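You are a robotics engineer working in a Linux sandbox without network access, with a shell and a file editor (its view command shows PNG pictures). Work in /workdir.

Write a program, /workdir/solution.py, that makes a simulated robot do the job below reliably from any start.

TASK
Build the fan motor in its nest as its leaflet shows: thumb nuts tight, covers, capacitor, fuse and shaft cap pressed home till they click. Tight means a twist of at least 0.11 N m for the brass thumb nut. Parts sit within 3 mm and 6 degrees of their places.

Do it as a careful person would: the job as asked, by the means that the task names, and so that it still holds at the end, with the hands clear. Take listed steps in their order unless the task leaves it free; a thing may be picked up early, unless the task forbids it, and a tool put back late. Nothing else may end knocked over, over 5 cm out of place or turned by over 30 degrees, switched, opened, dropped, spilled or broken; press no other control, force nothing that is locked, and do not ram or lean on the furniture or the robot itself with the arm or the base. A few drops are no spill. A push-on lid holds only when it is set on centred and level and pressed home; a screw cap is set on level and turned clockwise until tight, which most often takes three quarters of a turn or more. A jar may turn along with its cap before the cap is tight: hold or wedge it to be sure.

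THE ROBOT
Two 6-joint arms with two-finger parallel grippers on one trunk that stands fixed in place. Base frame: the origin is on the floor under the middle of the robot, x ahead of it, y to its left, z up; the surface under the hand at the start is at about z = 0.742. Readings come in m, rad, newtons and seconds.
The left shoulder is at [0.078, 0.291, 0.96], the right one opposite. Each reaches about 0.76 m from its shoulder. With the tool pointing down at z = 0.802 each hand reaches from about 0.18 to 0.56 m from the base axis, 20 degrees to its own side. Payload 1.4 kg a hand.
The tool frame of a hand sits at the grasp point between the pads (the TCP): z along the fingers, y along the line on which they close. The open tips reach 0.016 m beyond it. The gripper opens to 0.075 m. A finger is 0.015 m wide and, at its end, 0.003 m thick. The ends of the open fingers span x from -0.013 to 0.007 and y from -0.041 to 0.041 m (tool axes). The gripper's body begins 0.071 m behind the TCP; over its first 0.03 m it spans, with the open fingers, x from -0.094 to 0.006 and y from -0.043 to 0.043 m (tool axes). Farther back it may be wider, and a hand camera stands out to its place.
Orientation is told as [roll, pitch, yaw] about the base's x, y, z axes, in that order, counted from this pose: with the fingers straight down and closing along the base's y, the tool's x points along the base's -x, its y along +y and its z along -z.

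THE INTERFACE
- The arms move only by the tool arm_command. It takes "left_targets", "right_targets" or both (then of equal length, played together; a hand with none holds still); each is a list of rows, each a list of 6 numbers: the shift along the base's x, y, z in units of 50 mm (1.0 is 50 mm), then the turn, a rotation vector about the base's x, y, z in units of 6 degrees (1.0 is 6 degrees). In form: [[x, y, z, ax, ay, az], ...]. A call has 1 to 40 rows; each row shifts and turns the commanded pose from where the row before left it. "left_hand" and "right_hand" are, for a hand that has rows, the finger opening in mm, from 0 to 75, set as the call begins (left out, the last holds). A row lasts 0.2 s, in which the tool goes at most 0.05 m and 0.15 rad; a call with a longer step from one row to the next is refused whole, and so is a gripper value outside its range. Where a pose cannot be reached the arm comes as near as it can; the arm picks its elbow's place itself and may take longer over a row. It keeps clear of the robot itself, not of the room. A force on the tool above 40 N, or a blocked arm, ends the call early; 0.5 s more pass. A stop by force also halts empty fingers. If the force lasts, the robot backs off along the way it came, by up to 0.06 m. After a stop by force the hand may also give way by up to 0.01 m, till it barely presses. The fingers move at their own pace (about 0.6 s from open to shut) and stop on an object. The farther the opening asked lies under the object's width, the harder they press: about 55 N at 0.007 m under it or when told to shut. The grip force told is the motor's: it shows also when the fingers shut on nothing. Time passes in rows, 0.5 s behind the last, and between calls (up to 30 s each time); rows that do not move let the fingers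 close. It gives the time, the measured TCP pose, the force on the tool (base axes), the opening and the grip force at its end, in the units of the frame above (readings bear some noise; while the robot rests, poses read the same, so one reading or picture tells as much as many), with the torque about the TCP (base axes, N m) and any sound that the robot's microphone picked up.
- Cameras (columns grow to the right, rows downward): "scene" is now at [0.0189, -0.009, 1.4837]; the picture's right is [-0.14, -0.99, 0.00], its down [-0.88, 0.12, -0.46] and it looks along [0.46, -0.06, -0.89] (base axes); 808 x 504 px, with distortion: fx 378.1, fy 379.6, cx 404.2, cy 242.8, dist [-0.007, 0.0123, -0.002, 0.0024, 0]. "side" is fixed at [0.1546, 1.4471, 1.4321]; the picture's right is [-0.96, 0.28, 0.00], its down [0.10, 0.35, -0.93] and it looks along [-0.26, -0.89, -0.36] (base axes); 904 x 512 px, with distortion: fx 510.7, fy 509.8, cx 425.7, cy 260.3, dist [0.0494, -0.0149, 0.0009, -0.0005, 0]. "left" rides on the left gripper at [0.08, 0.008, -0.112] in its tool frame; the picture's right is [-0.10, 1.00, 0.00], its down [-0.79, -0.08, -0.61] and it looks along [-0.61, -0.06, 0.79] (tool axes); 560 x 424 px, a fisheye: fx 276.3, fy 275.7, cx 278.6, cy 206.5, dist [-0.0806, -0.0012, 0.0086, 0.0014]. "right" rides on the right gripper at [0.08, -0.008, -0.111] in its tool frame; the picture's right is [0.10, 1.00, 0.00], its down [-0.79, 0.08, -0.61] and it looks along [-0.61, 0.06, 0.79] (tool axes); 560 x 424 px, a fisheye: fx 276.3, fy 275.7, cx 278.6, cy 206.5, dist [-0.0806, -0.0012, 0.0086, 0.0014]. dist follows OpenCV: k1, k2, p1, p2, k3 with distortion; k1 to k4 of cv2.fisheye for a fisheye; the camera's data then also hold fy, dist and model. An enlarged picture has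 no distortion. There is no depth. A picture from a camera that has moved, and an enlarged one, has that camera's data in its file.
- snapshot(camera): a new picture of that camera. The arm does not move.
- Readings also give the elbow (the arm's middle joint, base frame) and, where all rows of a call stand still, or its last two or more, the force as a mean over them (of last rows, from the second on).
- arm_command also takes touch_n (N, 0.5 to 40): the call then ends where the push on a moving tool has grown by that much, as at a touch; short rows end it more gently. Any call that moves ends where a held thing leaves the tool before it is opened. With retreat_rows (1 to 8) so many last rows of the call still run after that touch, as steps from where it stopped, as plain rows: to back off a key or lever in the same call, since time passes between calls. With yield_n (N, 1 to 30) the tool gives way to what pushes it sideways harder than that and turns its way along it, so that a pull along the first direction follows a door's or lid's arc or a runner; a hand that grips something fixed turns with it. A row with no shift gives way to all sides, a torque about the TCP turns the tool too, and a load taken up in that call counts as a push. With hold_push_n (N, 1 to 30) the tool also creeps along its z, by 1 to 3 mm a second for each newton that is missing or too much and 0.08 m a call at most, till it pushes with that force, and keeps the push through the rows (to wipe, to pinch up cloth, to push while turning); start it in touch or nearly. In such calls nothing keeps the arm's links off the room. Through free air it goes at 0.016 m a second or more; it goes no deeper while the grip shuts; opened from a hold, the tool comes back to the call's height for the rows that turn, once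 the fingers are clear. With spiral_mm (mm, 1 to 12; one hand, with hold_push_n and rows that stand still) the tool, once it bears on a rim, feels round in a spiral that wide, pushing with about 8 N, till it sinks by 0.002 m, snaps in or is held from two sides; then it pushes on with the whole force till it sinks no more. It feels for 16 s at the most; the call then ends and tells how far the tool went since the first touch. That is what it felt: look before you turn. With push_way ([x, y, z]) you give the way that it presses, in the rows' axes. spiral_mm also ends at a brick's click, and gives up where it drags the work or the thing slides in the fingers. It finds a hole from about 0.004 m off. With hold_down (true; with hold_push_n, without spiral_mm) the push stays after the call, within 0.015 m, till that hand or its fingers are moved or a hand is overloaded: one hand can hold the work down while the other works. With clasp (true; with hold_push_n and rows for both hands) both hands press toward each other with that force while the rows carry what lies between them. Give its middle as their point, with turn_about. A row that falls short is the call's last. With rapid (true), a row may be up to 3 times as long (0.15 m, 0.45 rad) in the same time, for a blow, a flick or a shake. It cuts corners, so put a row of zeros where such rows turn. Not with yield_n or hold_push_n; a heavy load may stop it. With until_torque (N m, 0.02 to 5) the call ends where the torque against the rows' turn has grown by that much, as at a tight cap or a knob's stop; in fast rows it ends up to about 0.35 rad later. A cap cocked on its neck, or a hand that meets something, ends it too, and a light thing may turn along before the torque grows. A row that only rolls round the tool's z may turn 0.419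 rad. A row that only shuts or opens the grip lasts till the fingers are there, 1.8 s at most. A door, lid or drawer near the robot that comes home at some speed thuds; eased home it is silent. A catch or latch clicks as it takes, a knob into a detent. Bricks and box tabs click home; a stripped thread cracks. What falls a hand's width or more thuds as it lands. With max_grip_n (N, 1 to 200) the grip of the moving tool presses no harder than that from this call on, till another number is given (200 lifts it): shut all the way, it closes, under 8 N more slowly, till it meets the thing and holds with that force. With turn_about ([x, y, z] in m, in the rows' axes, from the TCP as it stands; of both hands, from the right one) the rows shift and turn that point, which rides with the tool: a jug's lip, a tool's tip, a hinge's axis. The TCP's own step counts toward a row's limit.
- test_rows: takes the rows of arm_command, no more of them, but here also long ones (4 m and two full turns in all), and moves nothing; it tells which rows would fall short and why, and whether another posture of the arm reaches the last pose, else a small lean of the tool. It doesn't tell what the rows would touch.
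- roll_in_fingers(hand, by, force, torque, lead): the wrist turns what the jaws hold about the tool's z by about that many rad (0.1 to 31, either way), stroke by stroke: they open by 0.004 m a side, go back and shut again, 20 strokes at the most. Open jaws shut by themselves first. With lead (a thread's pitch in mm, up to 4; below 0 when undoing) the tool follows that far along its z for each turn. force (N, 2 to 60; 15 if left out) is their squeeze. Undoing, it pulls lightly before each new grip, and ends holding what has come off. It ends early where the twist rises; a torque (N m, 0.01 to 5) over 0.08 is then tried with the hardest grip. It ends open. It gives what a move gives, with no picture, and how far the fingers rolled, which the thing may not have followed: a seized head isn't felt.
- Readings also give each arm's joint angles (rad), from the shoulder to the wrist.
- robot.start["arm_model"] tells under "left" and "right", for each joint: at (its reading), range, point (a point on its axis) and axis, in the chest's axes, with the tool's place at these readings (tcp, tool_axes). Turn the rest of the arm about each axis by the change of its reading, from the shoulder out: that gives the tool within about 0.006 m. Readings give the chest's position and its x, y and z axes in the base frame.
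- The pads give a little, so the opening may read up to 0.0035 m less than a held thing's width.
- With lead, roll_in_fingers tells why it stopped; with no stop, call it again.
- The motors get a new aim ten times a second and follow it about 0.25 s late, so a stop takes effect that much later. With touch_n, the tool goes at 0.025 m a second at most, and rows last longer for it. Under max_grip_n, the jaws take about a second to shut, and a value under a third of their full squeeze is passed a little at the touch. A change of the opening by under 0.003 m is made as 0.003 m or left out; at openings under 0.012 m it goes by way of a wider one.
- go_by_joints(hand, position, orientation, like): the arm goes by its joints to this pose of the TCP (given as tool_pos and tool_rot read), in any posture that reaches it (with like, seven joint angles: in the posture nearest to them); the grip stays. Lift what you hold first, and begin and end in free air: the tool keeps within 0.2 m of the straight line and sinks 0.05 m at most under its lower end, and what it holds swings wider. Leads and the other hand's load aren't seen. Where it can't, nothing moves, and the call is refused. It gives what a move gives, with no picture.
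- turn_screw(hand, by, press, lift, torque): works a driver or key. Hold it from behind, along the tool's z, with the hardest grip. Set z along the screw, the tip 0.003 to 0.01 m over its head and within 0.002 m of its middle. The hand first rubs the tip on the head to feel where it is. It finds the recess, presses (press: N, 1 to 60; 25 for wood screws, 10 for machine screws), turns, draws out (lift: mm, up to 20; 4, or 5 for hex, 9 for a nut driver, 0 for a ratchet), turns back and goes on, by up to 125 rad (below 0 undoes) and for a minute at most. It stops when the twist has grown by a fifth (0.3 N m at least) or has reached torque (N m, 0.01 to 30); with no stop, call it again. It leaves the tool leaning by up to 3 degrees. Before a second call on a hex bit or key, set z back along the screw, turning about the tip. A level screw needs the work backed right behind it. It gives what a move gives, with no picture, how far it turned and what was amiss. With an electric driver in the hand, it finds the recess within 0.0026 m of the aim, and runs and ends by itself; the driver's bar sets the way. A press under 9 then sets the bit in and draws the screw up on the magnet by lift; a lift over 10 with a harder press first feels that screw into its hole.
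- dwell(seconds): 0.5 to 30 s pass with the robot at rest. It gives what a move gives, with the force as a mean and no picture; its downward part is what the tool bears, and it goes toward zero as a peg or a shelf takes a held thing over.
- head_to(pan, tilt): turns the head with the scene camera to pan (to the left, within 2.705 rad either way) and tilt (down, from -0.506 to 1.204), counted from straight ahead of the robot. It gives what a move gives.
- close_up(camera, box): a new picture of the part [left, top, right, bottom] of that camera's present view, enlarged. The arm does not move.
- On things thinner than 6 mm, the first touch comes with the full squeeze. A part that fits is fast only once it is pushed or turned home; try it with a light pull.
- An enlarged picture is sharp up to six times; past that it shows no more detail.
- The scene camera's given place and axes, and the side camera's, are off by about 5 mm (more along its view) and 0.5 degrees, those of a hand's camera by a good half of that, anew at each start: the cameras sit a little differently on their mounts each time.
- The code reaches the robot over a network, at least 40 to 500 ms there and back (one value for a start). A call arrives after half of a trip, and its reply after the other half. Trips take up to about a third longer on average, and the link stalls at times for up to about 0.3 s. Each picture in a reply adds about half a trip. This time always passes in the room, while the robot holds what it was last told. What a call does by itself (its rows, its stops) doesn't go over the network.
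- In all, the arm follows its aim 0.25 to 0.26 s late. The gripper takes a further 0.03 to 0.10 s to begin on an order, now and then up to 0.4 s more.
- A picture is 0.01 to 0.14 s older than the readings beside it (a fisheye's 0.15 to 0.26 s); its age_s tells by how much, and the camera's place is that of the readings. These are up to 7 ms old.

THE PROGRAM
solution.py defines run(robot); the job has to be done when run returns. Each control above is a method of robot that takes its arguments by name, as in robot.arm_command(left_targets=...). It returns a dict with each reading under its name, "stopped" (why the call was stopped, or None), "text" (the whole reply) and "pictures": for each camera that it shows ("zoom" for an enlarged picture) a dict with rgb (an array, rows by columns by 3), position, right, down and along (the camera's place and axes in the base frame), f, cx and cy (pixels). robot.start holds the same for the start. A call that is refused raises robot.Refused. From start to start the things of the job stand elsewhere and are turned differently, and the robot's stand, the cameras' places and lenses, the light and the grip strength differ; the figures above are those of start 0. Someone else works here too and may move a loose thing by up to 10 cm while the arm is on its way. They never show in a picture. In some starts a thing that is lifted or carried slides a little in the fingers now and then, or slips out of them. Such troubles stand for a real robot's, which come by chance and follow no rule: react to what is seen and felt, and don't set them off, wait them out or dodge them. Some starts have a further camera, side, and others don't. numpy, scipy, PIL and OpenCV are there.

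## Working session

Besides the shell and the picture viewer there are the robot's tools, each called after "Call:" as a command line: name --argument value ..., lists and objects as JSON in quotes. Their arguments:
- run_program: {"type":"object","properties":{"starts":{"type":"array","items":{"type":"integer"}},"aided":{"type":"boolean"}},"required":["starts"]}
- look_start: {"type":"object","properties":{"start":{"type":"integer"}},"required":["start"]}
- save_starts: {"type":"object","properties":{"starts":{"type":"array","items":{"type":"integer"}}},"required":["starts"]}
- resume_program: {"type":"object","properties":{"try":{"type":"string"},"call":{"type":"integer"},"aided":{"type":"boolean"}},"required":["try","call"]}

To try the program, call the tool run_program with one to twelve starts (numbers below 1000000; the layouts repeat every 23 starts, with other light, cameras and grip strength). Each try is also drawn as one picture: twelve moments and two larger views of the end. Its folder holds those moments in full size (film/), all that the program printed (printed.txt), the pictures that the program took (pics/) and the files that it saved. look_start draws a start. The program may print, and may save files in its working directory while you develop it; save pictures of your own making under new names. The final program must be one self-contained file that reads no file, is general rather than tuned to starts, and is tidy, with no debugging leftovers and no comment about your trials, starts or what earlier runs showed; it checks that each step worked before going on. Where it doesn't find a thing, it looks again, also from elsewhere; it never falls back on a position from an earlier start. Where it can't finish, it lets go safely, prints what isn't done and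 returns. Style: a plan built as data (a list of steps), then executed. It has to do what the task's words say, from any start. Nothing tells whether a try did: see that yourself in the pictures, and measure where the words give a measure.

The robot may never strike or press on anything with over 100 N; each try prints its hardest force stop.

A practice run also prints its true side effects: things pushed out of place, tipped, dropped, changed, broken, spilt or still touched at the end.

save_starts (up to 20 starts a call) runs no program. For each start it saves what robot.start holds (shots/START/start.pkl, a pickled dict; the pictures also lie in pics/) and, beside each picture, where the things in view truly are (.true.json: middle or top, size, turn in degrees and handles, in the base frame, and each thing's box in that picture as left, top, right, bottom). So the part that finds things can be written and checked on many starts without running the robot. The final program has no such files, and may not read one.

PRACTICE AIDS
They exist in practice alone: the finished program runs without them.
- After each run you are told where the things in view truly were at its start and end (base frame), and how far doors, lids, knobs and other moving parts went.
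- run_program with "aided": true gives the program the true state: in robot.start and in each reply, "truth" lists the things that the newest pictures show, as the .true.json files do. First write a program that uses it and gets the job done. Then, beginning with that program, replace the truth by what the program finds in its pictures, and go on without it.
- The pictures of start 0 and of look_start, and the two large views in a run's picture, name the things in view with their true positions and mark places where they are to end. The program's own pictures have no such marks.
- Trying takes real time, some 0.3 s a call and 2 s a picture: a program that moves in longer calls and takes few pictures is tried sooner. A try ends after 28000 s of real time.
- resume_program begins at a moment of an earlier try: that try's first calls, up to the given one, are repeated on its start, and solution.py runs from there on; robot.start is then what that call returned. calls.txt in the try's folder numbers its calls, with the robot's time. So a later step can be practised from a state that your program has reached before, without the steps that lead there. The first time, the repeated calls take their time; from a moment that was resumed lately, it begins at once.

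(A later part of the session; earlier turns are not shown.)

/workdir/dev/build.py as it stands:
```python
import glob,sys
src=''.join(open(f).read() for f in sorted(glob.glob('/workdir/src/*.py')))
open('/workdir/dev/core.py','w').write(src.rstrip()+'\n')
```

```bash
cd /workdir && python dev/build.py && cat dev/harness.py && wc -l src/*.py
```

```text
"""dev harness: logging, overlays, state pickles"""
import sys,os,pickle,io,types,traceback,time
sys.path.insert(0,'/workdir/dev')
import numpy as np,cv2
np.set_printoptions(precision=1,suppress=True,linewidth=200)
C=types.ModuleType('core');sys.modules['core']=C
_src=open('/workdir/dev/core.py').read();open('core_used.py','w').write(_src);exec(compile(_src,os.path.abspath('core_used.py'),'exec'),C.__dict__)
from core import *
G=types.SimpleNamespace(n=0,t=0,B=None,R=None,truth=None,on=True,hook=None)
LOG=open('log.txt','w',buffering=1)
def log(*a): print(G.n,'%.0fs'%G.t,*a,file=LOG)
class Proxy:
    def __init__(s,r): s._r=r;s.start=r.start;s.Refused=r.Refused
    def __getattr__(s,k):
        f=getattr(s._r,k)
        def g(**kw):
            G.n+=1;r=f(**kw);G.t=r.get('time_s',G.t);G.last=r
            if r.get('truth'):G.truth=r['truth']
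            if r.get('stopped'):log('STOPPED',r['stopped'])
            for line in r.get('text','').split('\n'):
                if line and not line.startswith(('left','right','chest','head pan','time_s','stopped','stops so far')) and k!='close_up':log('TEXT',line[:260])
            return r
        return g
class P(pickle.Pickler):
    def persistent_id(s,o):
        if isinstance(o,Proxy):return 'robot'
        if isinstance(o,C.Kind):return next(k for k,v in {**KINDS,'nest':NEST}.items() if v is o)
        if isinstance(o,C.View):return 'none'
class U(pickle.Unpickler):
    def persistent_load(s,k): return G.R if k=='robot' else None if k=='none' else {**KINDS,'nest':NEST}[k]
def save(tag,*st):
    with open(f'state_{tag}_{G.n}.pkl','wb') as f:P(f).dump((G.n,G.B,st))
def load(path):
    G.n,G.B,st=U(open(path,'rb')).load()
    for t in G.B.things:
        if t.strain is None:t.strain=np.eye(4)
    for h in G.B.hands:h.__dict__.setdefault('sounds','')
    G.B.__dict__.setdefault('frame',(808,504));G.B.__dict__.setdefault('shunned',[])
    if not hasattr(G.B,'built'):
        G.B.built=[t for t in G.B.things if t.built]
        for t in G.B.things:t.clicked=False;t.fitting=None
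    return st
def rel(T):
    N=G.B.pose(G.B.nest);L=inverse(N)@T;p=L[:3,3]/MM;p[2]=(T[2,3]-TABLE_Z)/MM
    return 'at %s tilt %s yaw %.1f'%(p,np.degrees(L[:2,2]),np.degrees(np.arctan2(L[1,0],L[0,0])))
def held(h): return next((t for t in G.B.things if t.holder is h),None) if G.B else None
def wrapm(cls,name,after=None,before=None):
    f=getattr(cls,name)
    def g(*a,**k):
        x=before(*a,**k) if before else None
        r=f(*a,**k)
        if after:after(r,x,*a,**k)
        return r
    setattr(cls,name,g)
def a_send(r,x,h,aims,*a,**k):
    if G.B is None or G.B.nest.lost:return
    t=held(h);who=[f.name for f in traceback.extract_stack()[:-2] if f.name not in('g','move','send')][-2:]
    log(' ',h.side[0],'.'.join(who),len(aims),rel(G.B.pose(t)) if t else 'tcp %s'%(h.true()[:3,3]/MM),'F',h.wrench[:3],'w%.1f g%.0f'%(h.width/MM,h.squeeze),'Tz%.2f'%h.wrench[5] if 'stroke' in who else '')
wrapm(C.Hand,'send',a_send)
NL=open('nudge.txt','w',buffering=1)
def a_nudge(r,x,h,point,shift): print(*np.round(np.r_[x[0]*1e3,(x[1]-x[0])*1e3,(h.aim-x[0])*1e3,(h.q-x[0])*1e3,h.bias(h.q)*1e3,shift*1e3,(carry(h.true(),point)-carry(h.true(x[0]),point))*1e3,h.wrench[2]],2),file=NL)
wrapm(C.Hand,'nudge',a_nudge,lambda h,*a:(h.q,h.aim))
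def a_fit(r,x,*a,**k): G.fit=r
wrapm(C.View,'fit',a_fit)
def a_study(r,x,B,h,V,t,*a,**k):
    f=G.fit;tw=twist_of(f.motion,f.about)
    log('   see',t.name,'ok' if r else 'NO','sup %.2f n%d'%(f.support,f.count),'d',tw[:3]/MM,tw[3:]/DEG,rel(B.pose(t)) if t is not B.nest else '')
    if not hasattr(V,'im'):V.im=(255*(V.rgb/255.)**.75).astype(np.uint8);pickle.dump((dict(rgb=None,f=V.f,cx=V.centre[0],cy=V.centre[1]),V.camera,h.true(),h.width,t.name,x),open(f'v_{G.n}.pkl','wb'));cv2.imwrite(f'raw_{G.n}.png',V.rgb[...,::-1])
    cam=V.camera;V.camera=h.camera()
    Pt,_=V.edges(B.bodies(B.group(t)),B.in_the_way(h,V,t),8)
    for u in V.project(Pt):cv2.circle(V.im,tuple(int(round(x*16)) for x in u),18,((255,0,255) if t.holder else (0,255,255)) if r else (255,0,0),-1,cv2.LINE_AA,4)
    V.camera=cam;cv2.imwrite(f'look_{G.n}.jpg',V.im[::-1,::-1,::-1])
wrapm(C.Bench,'study',a_study,lambda B,h,V,t,*a,**k:B.pose(t))
def a_plan(p,x,B,t,*a,**k):
    pit=lambda T:np.arctan2(-T[2,0],-T[2,2])/DEG
    log('PLAN',t.name,p and '%s pitch %.0f>%.0f final %s cost %.1f open %.0f goal %s'%(p.hand.side,pit(B.pose(t)@p.grasp),pit(p.tool),p.final,p.cost,p.opening/MM,rel(p.goal)))
wrapm(C,'plan_carry',a_plan);wrapm(C,'plan_held',a_plan);wrapm(C,'plan_aside',a_plan);wrapm(C,'plan_rough',a_plan)
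wrapm(C.Bench,'read_marks',lambda r,x,B,h,t:t.kind.marks and log('   marks %.1f>%.1f'%(x,t.sure),'FLIP'*(not r)),lambda B,h,t:t.sure)
C.print=lambda *a:log('PRINT',*a)
wrapm(C.Bench,'recognise',lambda r,x,B,h,t:r or log('OTHERWISE',t.name,rel(B.pose(t))))
def a_over(S,x,B):
    G.S=S;cv2.imwrite(f'over_{G.n}.png',S.view.rgb[...,::-1])
wrapm(C.Bench,'overview',a_over)
def a_survey(r,x,B,*a,**k):
    G.B=B;log('SURVEY lost',[t.name for t in B.things if t.lost])
    V=G.S.view;im=V.rgb.copy()
    for u in V.project(V.edges(B.bodies(B.present()),(),4)[0]):cv2.circle(im,tuple(int(round(x*16)) for x in u),10,(255,0,255),-1,cv2.LINE_AA,4)
    cv2.imwrite(f'survey_{G.n}.jpg',im[...,::-1])
wrapm(C.Bench,'survey',a_survey)
wrapm(C.Bench,'aim_camera',lambda r,x,B,h:log('mount',r,'%.2f'%G.fit.support,twist_of(G.fit.motion,G.fit.about)*1e3))
def a_cal(r,x,B,h): log('offsets',h.side,h.error()*1e3,'trim',h.trim*1e3)
wrapm(C,'calibrate',a_cal)
wrapm(C,'turn_nut',lambda r,x,h,st,se,sw,an:log('TWIST %.3f sweep %.0f lean %.0f asked %.1f turns'%(r,sw/DEG,angle_between(st[:3,2],-UP)/DEG,an/6.28)))
wrapm(C,'fetch',lambda r,x,*a,**k:save('f%02d'%G.k,*r))
def go(robot,steps,state=None,extra=None,fix=None,tries=2):
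    C.TRIES=tries
    G.R=Proxy(robot);k=-1;skip=None
    try:
        if state:
            import glob
            st=load(sorted(glob.glob(f'/workdir/runs/{state[0]}*/state_*_{state[1]}.pkl'))[-1])
            if st:
                f=C.fetch
                def once(*a,**kw): C.fetch=f;return st
                C.fetch=once
            if fix:fix(G.B)
        else: G.B=C.Bench(G.R,[s.part for s in PLAN if isinstance(s,Place)])
        for k in steps:
            G.k=k
            if k==skip:continue
            if C.fetch.__name__!='once':save('s%02d'%k)
            log('==== STEP',k,PLAN[k])
            if not C.perform(G.B,PLAN[k]):
                print('GAVE UP at',k,PLAN[k],'call',G.n)
                if k not in(3,4,5,6,13,19,27,30):return
                skip=k+1 if k in(3,5) else None
        save('s%02d'%(k+1))
        if extra:extra(G.B)
        print('done',G.n,'calls')
    except Exception as e:
        log(traceback.format_exc());print('FAIL at call',G.n,repr(e)[:200])
   111 src/00_head.py
   154 src/10_solids.py
   174 src/20_models.py
   234 src/30_vision.py
   190 src/35_survey.py
    57 src/40_belief.py
   112 src/45_arm.py
   157 src/50_hand.py
   267 src/55_bench.py
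   311 src/60_planner.py
    92 src/65_travel.py
   162 src/70_skills.py
   170 src/72_fitting.py
    84 src/75_screw.py
   193 src/90_plan.py
  2468 total
```

```bash
cd /workdir && cat src/00_head.py src/40_belief.py src/45_arm.py src/50_hand.py
```

```text
"""Builds the fan motor in its nest, step by step as the leaflet shows.

Every thing is a small set of solids whose edges are fitted to enlarged pictures. The head camera
maps the table, the hand cameras guide each grasp and each fit, and every fit also corrects a model
of the arm's own errors. Parts are set by position, pressed by force, and checked by eye.
"""
import contextlib
import functools
import itertools
from dataclasses import dataclass

import cv2
import numpy as np
from scipy.spatial import ConvexHull, cKDTree
from scipy.spatial.transform import Rotation

MM = 1e-3
DEG = np.pi / 180
UP = np.array([0.0, 0.0, 1.0])
DOWN = np.diag([-1.0, 1, -1])
TABLE_Z = 0.742


class Trouble(Exception):
    """A step did not work out."""


@contextlib.contextmanager
def tolerated():
    """Reports a trouble and goes on."""
    try:
        yield
    except Trouble as trouble:
        print("Trouble:", trouble)


# ---------------------------------------------------------------- poses

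def unit(v):
    return v / np.maximum(np.linalg.norm(v, axis=-1, keepdims=True), 1e-12)


def pose(place=(0, 0, 0), turn=None):
    out = np.eye(4)
    out[:3, 3] = place
    if turn is not None:
        out[:3, :3] = turn
    return out


def spin(axis, angle):
    """Rotation matrices about a coordinate axis; the angle may be an array."""
    c, s = np.cos(angle), np.sin(angle)
    i, j = (axis + 1) % 3, (axis + 2) % 3
    out = np.zeros(np.shape(angle) + (3, 3))
    out[..., axis, axis] = 1
    out[..., i, i], out[..., i, j], out[..., j, i], out[..., j, j] = c, -s, s, c
    return out


def turn_of(vector):
    return cv2.Rodrigues(np.asarray(vector, float))[0]


def vector_of(turn):
    return Rotation.from_matrix(turn[..., :3, :3]).as_rotvec()


def inverse(T):
    return np.linalg.inv(T)


def carry(T, points):
    return points @ T[:3, :3].T + T[:3, 3]


def motion(twist, about):
    """The rigid motion that turns by twist[3:] about a point and shifts it by twist[:3]."""
    turn = turn_of(twist[3:])
    return pose(about - turn @ about + twist[:3], turn)


def twist_of(T, about):
    return np.r_[carry(T, about) - about, vector_of(T)]


def moved(T, shift):
    return pose(shift) @ T


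def angle_between(a, b):
    return np.arccos(np.clip(unit(a) @ unit(b), -1, 1))


def turn_onto(a, b):
    """The least rotation that takes direction a to direction b."""
    return turn_of(unit(np.cross(a, b)) * angle_between(a, b))


def heading(direction):
    return np.arctan2(direction[1], direction[0])


def wrap(angle, period=2 * np.pi):
    return (angle + period / 2) % period - period / 2


def spread(shift, turn):
    """A diagonal covariance of a twist from its deviations in mm and degrees."""
    return np.diag(np.r_[np.broadcast_to(shift, 3) * MM, np.broadcast_to(turn, 3) * DEG] ** 2)



# ---------------------------------------------------------------- what is known, and how well

class Belief:
    """One Gaussian over named values: poses (which vary by a twist) and plain vectors."""

    def __init__(self):
        self.values, self.slots, self.cov = {}, {}, np.zeros((0, 0))

    def __getitem__(self, name):
        return self.values[name]

    def set(self, name, value, cov):
        if name not in self.slots:
            self.slots[name] = len(self.cov) + np.arange(len(cov))
            self.cov = np.pad(self.cov, (0, len(cov)))
        slot = self.slots[name]
        self.cov[slot] = self.cov[:, slot] = 0
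        self.cov[np.ix_(slot, slot)] = cov
        self.values[name] = value

    def loosen(self, name, cov):
        self.cov[np.ix_(self.slots[name], self.slots[name])] += cov

    def fade(self, name, keep, size):
        """Lets a vector drift anew about zero, by up to `size`, keeping a share of what it was."""
        slot = self.slots[name]
        self.values[name] = self.values[name] * keep
        self.cov[slot] *= keep[:, None]
        self.cov[:, slot] *= keep
        self.loosen(name, np.diag(size ** 2 * (1 - keep ** 2)))

    @staticmethod
    def nudged(value, step):
        return value + step if value.ndim == 1 else motion(step, value[:3, 3]) @ value

    def rates(self, names, measure):
        """How the vector that `measure` gives changes with the named values."""
        base = measure()
        rates = np.zeros((len(base), len(self.cov)))
        for name in names:
            value, slot = self.values[name], self.slots[name]
            for k, step in zip(slot, np.eye(len(slot)) * 1e-5):
                self.values[name] = self.nudged(value, step)
                rates[:, k] = (measure() - base) / 1e-5
            self.values[name] = value
        return rates

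    def absorb(self, rates, prior, mean, gain):
        """Takes in a measurement whose information is `gain` and that drew a quantity to `mean`."""
        link = self.cov @ rates.T
        step = link @ np.linalg.solve(prior, mean)
        self.cov -= link @ gain @ np.linalg.solve(np.eye(len(prior)) + prior @ gain, link.T)
        self.cov = (self.cov + self.cov.T) / 2
        for name, slot in self.slots.items():
            self.values[name] = self.nudged(self.values[name], step[slot])


# ---------------------------------------------------------------- an arm

class Arm:
    """An arm's joints, from the base to the wrist's roll, and its commands."""

    LINKS = [(2, (0.02, 0, 0)), (1, (0, 0, 0.264)), (1, (0.245, 0, 0.06)), (1, (0.074, 0, 0)),
             (2, (0, 0, 0)), (0, (0.1662, 0, -0.044))]
    TOOL = spin(1, np.pi / 2)
    LOW = np.array([-1.9, -0.7, -1.17, -1.53, -1.53, -2.05])
    HIGH = np.array([1.9, 2.0, 1.47, 1.53, 1.53, 2.05])
    STIFFNESS = np.array([80, 80, 80, 10, 10, 10.0])

    def __init__(self, robot, side):
        self.robot, self.side = robot, side
        self.sign = 1 if side == "left" else -1
        self.base = np.array([0.06, 0.3 * self.sign, 0.9604])
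        self.rest = np.array([1.35 * self.sign, -0.03, 0.21, 1.39, 0, 0])
        self.sounds = ""
        self.read(robot.start)
        self.aim, self.sent = self.q, self.reading

    def read(self, reply):
        turn = Rotation.from_euler("xyz", reply[self.side + "_tool_rot"]).as_matrix() @ DOWN
        self.reading = pose(reply[self.side + "_tool_pos"], turn)
        self.q = self.solve(self.reading)
        self.wrench = np.r_[reply[self.side + "_ft_force"], reply[self.side + "_torque"]]
        self.width, self.squeeze = reply[self.side + "_gripper_width"], reply[self.side + "_grasp_force"]
        self.sounds += "".join(line for line in reply.get("text", "").splitlines() if line.startswith("heard"))
        self.reply = reply

    def chain(self, q):
        """The places and axes of the joints, the TCP's place last, and the tool's pose."""
        turn, places, axes = np.eye(3), [np.broadcast_to(self.base, q.shape[:-1] + (3,))], []
        for k, (axis, link) in enumerate(self.LINKS):
            turn = turn @ spin(axis, q[..., k])
            axes.append(turn[..., axis])
            places.append(places[-1] + turn @ link)
        tool = np.broadcast_to(np.eye(4), q.shape[:-1] + (4, 4)).copy()
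        tool[..., :3, :3], tool[..., :3, 3] = turn @ self.TOOL, places[-1]
        return np.stack(places, -2), np.stack(axes, -2), tool

    def tool(self, q):
        return self.chain(q)[2]

    def solve(self, tool, least_bend=0.0):
        """The joints for tool poses; out of reach, the elbow comes out as straight as it may be."""
        turn = tool[..., :3, :3] @ self.TOOL.T
        wrist = tool[..., :3, 3] - turn @ self.LINKS[5][1] - self.base
        yaw = np.arctan2(wrist[..., 1], wrist[..., 0])
        turn = spin(2, -yaw) @ turn
        pitch = np.arctan2(-turn[..., 2, 0], turn[..., 0, 0])
        out = np.hypot(wrist[..., 0], wrist[..., 1]) - 0.02 - 0.074 * np.cos(pitch)
        up = wrist[..., 2] + 0.074 * np.sin(pitch)
        upper, fore = 0.264, np.hypot(0.245, 0.06)
        bend = np.arccos(np.clip((out ** 2 + up ** 2 - upper ** 2 - fore ** 2) / (2 * upper * fore), -1, 1))
        bend = np.maximum(bend, least_bend)
        shoulder = np.arctan2(out, up) - np.arctan2(fore * np.sin(bend), upper + fore * np.cos(bend))
        elbow = bend - np.arctan2(0.245, 0.06)
        return np.stack([yaw, shoulder, elbow, pitch - shoulder - elbow, np.arcsin(np.clip(turn[..., 1, 0], -1, 1)),
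                         np.arctan2(-turn[..., 1, 2], turn[..., 1, 1])], -1)

    def slack(self, q):
        """How far the joints are from their nearest limit."""
        return np.minimum(q - self.LOW, self.HIGH - q).min(-1)

    def jacobian(self, q, point=(0, 0, 0)):
        places, axes, tool = self.chain(q)
        return np.c_[np.cross(axes, carry(tool, np.array(point)) - places[:-1]), axes].T

    def forcing(self, q, force, point, torque=(0, 0, 0)):
        """What to add to the joints' aim so that a point of the tool pushes with a force."""
        return self.jacobian(q, point).T @ np.r_[force, torque] / self.STIFFNESS

    def rows(self, aims):
        """Rows of arm_command through these joint aims, with more put in where a step is too long."""
        rows = []
        for aim in aims:
            for count in itertools.count(1):
                poses = np.r_[[self.sent], self.tool(np.linspace(self.aim, aim, count + 1)[1:])]
                shifts = np.diff(poses[:, :3, 3], axis=0)
                turns = vector_of(poses[1:, :3, :3] @ poses[:-1, :3, :3].transpose(0, 2, 1))
                if np.linalg.norm(shifts, axis=1).max() < 0.047 and np.linalg.norm(turns, axis=1).max() < 0.145:
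                    break
            rows += np.c_[shifts / 0.05, turns / (6 * DEG)].tolist()
            self.aim, self.sent = aim, poses[-1]
        return rows

    def follow(self, path, opening=None, **options):
        """Runs through joint places, a row each at least; returns why it was stopped, if it was."""
        rows = self.rows(np.clip(path, self.LOW - [0, 0.3, 0.1, 0, 0, 0], self.HIGH))
        if opening is not None:
            options[self.side + "_hand"] = float(np.clip(opening / MM, 0, 75))
        for k in range(0, len(rows), 40):
            try:
                self.read(self.robot.arm_command(**{self.side + "_targets": rows[k:k + 40]}, **options))
            except self.robot.Refused as refusal:
                self.anchor()
                raise Trouble(f"a move was refused: {refusal}") from refusal
            if stopped := self.reply["stopped"]:
                self.anchor()
                return stopped
        return None

    def anchor(self):
        """Makes the present pose the commanded one, which a stop leaves known only roughly."""
        self.aim, self.sent = self.q, self.reading
        with contextlib.suppress(self.robot.Refused):
            self.read(self.robot.go_by_joints(hand=self.side, position=self.reply[self.side + "_tool_pos"],
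                                              orientation=self.reply[self.side + "_tool_rot"],
                                              like=self.reply[self.side + "_joint angles"]))


# ---------------------------------------------------------------- a hand: an arm with its errors and its camera

class Hand(Arm):
    """Moves and looks in the table's true frame, by what is believed of the arm's errors."""

    DRAG = np.array([4, 10, 9.5, 6.5, 6.3, 7]) * 1e-3
    SHAKE = np.array([1.5, 1.5, -1.3, -1.3, 1.1, 1.1, -0.9, -0.9, 0.7, 0.7, -0.5, -0.5, 0, 0, 0])
    PLAY = np.array([2, 2.5, 2.5, 2, 1.2, 1]) * 1e-3
    WANDER = np.array([3, 6, 8, 6, 4, 4]) * 1e-3
    CENTRE = np.array([0.5, 0, TABLE_Z])

    def __init__(self, robot, side, belief):
        super().__init__(robot, side)
        self.belief = belief
        first = robot.start["pictures"][side]
        self.lens = {key: first[key] for key in ("f", "cx", "cy", "dist")}
        self.offsets, self.wander, self.play, self.mount = ((side, n) for n in ("offsets", "wander", "play", "mount"))
        self.errors = ["stand", self.offsets, self.wander, self.play, self.mount]
        belief.set(self.offsets, np.zeros(6), np.diag(np.array([0.025, 0.025, 0.04, 0.06, 0.04, 0.05]) ** 2))
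        belief.set(self.wander, np.zeros(6), np.diag(self.WANDER ** 2))
        belief.set(self.play, np.zeros(6), np.diag(self.PLAY ** 2))
        belief.set(self.mount, inverse(self.reading) @ camera_of(first), spread(3, 0.4))
        self.trim, self.burden = np.zeros(6), None
        self.calibrated = False

    def error(self):
        return self.belief[self.offsets] + self.belief[self.wander] + self.belief[self.play]

    def true(self, q=None):
        """The tool's true pose at these joint readings, or now."""
        return motion(self.belief["stand"], self.CENTRE) @ self.tool((self.q if q is None else q) + self.error())

    def joints(self, tools):
        """The joint readings at which the tool truly has these poses."""
        error = self.error()
        least_bend = np.arctan2(0.245, 0.06) + self.LOW[2] + error[2]
        return self.solve(inverse(motion(self.belief["stand"], self.CENTRE)) @ tools, max(least_bend, 0.1)) - error

    def reaches(self, tools, margin=0.06):
        q = self.joints(tools)
        return (self.slack(q) > margin) & (q[..., 2] + self.error()[2] > self.LOW[2])

    def camera(self):
        return self.true() @ self.belief[self.mount]

    def picture(self, points, margin):
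        """An enlarged view of some points and of a margin (m) round them."""
        local = carry(inverse(self.camera()), points)
        angle = np.minimum(np.arctan2(np.linalg.norm(local[:, :2], axis=1), local[:, 2]), 1.2)
        radius = self.lens["f"] * angle * (1 + self.lens["dist"][0] * angle ** 2)
        pixels = np.array([self.lens["cx"], self.lens["cy"]]) + unit(local[:, :2]) * radius[:, None]
        pixels = np.clip(pixels, (70, 10), (490, 330))
        half = np.ptp(pixels, axis=0).max() / 2 + self.lens["f"] * margin / np.linalg.norm(local, axis=1).min()
        half = np.clip(half, 45, 165)
        middle = np.clip((pixels.min(0) + pixels.max(0)) / 2, half, (560 - half, 424 - half))
        box = np.r_[middle - half, middle + half].tolist()
        return View(self.robot.close_up(camera=self.side, box=box)["pictures"]["zoom"], self.camera(), spread((0, 0, 2), 0.7))

    def carrying(self, q):
        return self.forcing(q, UP * self.burden[0], self.burden[1]) if self.burden else 0

    def bias(self, q):
        """What the aim must differ from the joints for the arm to carry itself and its load."""
        return self.trim + self.carrying(q)

    def drag(self, q):
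        """How far each joint trails its aim, by a friction that grows with the weight of the hand and its load."""
        return self.DRAG + 0.07 * np.abs(self.forcing(q, UP * 7, (-0.044, 0, -0.09)) + self.carrying(q))

    def swing(self, q):
        """A change of aim that just takes every joint through its friction."""
        return (self.drag(q) + 2e-3) * [1, 1, -1, 1, 1, 1]

    def leading(self, path):
        """Aims for a path that run ahead of it by each joint's friction."""
        aims, drag = [], self.drag(self.q)
        lead = self.aim - self.bias(self.q) - self.q
        for before, q in zip([self.q, *path], path):
            lead = np.clip(np.clip(lead, -drag, drag) + 12 * (q - before), -drag, drag)
            aims.append(q + self.bias(q) + lead)
        return aims

    def send(self, aims, opening=None, **options):
        """Runs through joint aims, and lets the belief forget what the move has changed."""
        before, span = self.q, np.ptp(np.r_[[self.q], aims], axis=0)
        stopped = self.follow(aims, opening, **options)
        travel = np.maximum(np.abs(self.q - before), span - 2.6 * self.DRAG)
        for name, size, keep in ((self.play, self.PLAY, np.exp(-travel / 0.008)),
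                                 (self.wander, self.WANDER, np.full(6, np.exp(-np.linalg.norm(self.q - before) / 1.5)))):
            self.belief.fade(name, keep, size)
        return stopped

    def move(self, path, opening=None, **options):
        return self.send([q + self.bias(q) for q in path], opening, **options)

    def line(self, goal, step, start=None):
        """Joint places along a straight way of the tool."""
        start = self.true() if start is None else start
        twist = twist_of(goal @ inverse(start), start[:3, 3])
        count = int(max(np.linalg.norm(twist[:3]) / step, np.linalg.norm(twist[3:]) / 0.1)) + 1
        return self.joints(np.array([motion(twist * (k + 1) / count, start[:3, 3]) @ start for k in range(count)]))

    def settle(self, path, opening=None, shake=SHAKE):
        """Runs a path in free air and ends with fading shakes, which take the joints through their friction."""
        swing = self.swing(path[-1])
        if stopped := self.move([*path, *(path[-1] + np.outer(shake, swing))], opening):
            raise Trouble(stopped)
        miss = path[-1] - self.q
        self.trim += miss * np.clip(np.abs(miss / swing).max() / 2, 0.3, 0.8)

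    def glide(self, *tools):
        """Goes slowly and straight from pose to pose."""
        aims = self.leading(np.vstack([self.line(end, 4 * MM, start) for start, end in zip([None, *tools], tools)]))
        return self.send([*aims, aims[-1]])

    def rise(self, height):
        self.glide(moved(self.true(), UP * height))

    def rub(self, tool, point, force, radius, lead=()):
        """Touches down at a pose and bears on it, shaking and circling ever less, so that a held part feels about."""
        share, swing = np.linspace(0, 1, len(self.SHAKE)), self.swing(self.q)
        circle = spin(2, 16 * share + self.reply["time_s"])[:, :, 0] * radius * np.interp(share, (0, 0.2, 0.85), (0, 1, 0))[:, None]
        path = self.joints(np.array([moved(tool, shift) for shift in circle]))
        self.send([*self.leading(lead), *(q + self.bias(q) + self.forcing(q, -UP * force * min(1, 4 * part), point) + shake * swing
                                          for q, part, shake in zip(path, share, self.SHAKE))])

    def push(self, tool, point, forces):
        """Aims at a pose and pushes a point of the tool straight down on top of that, a row for each force."""
        q = self.joints(tool)
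        return self.move([q + self.forcing(q, -UP * force, point) for force in forces])

    def home_in(self, point, place, within):
        """Nudges a point of the tool toward a place, till it is within some mm of it along each axis."""
        for _ in range(3):
            miss = place - carry(self.true(), point)
            if np.linalg.norm(miss / within) < MM or np.linalg.norm(self.wrench[:3]) > 5:
                break
            self.nudge(point, miss)

    def nudge(self, point, shift):
        """Shifts a point of the tool a little by shoulder and wrist alone, while friction holds the rest."""
        joints = [1, 3, 4]
        rates = self.jacobian(self.q + self.error(), point)[:3, joints]
        step = np.zeros(6)
        step[joints] = np.linalg.solve(rates.T @ rates + 0.015 ** 2 * np.eye(3), rates.T @ shift)
        centre, way = self.q + self.bias(self.q), np.sign(step)
        lead = np.maximum((self.aim - centre) * way, 0.9 * self.drag(self.q))
        aim = np.where(np.abs(step) > 1e-3, centre + way * lead + step, self.aim)
        self.send([(self.aim + aim) / 2, aim])

    def grip(self, opening):
        self.send([self.aim] * 2, opening)

    def clicked(self):
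        return "snap" in self.sounds or "click" in self.sounds
```

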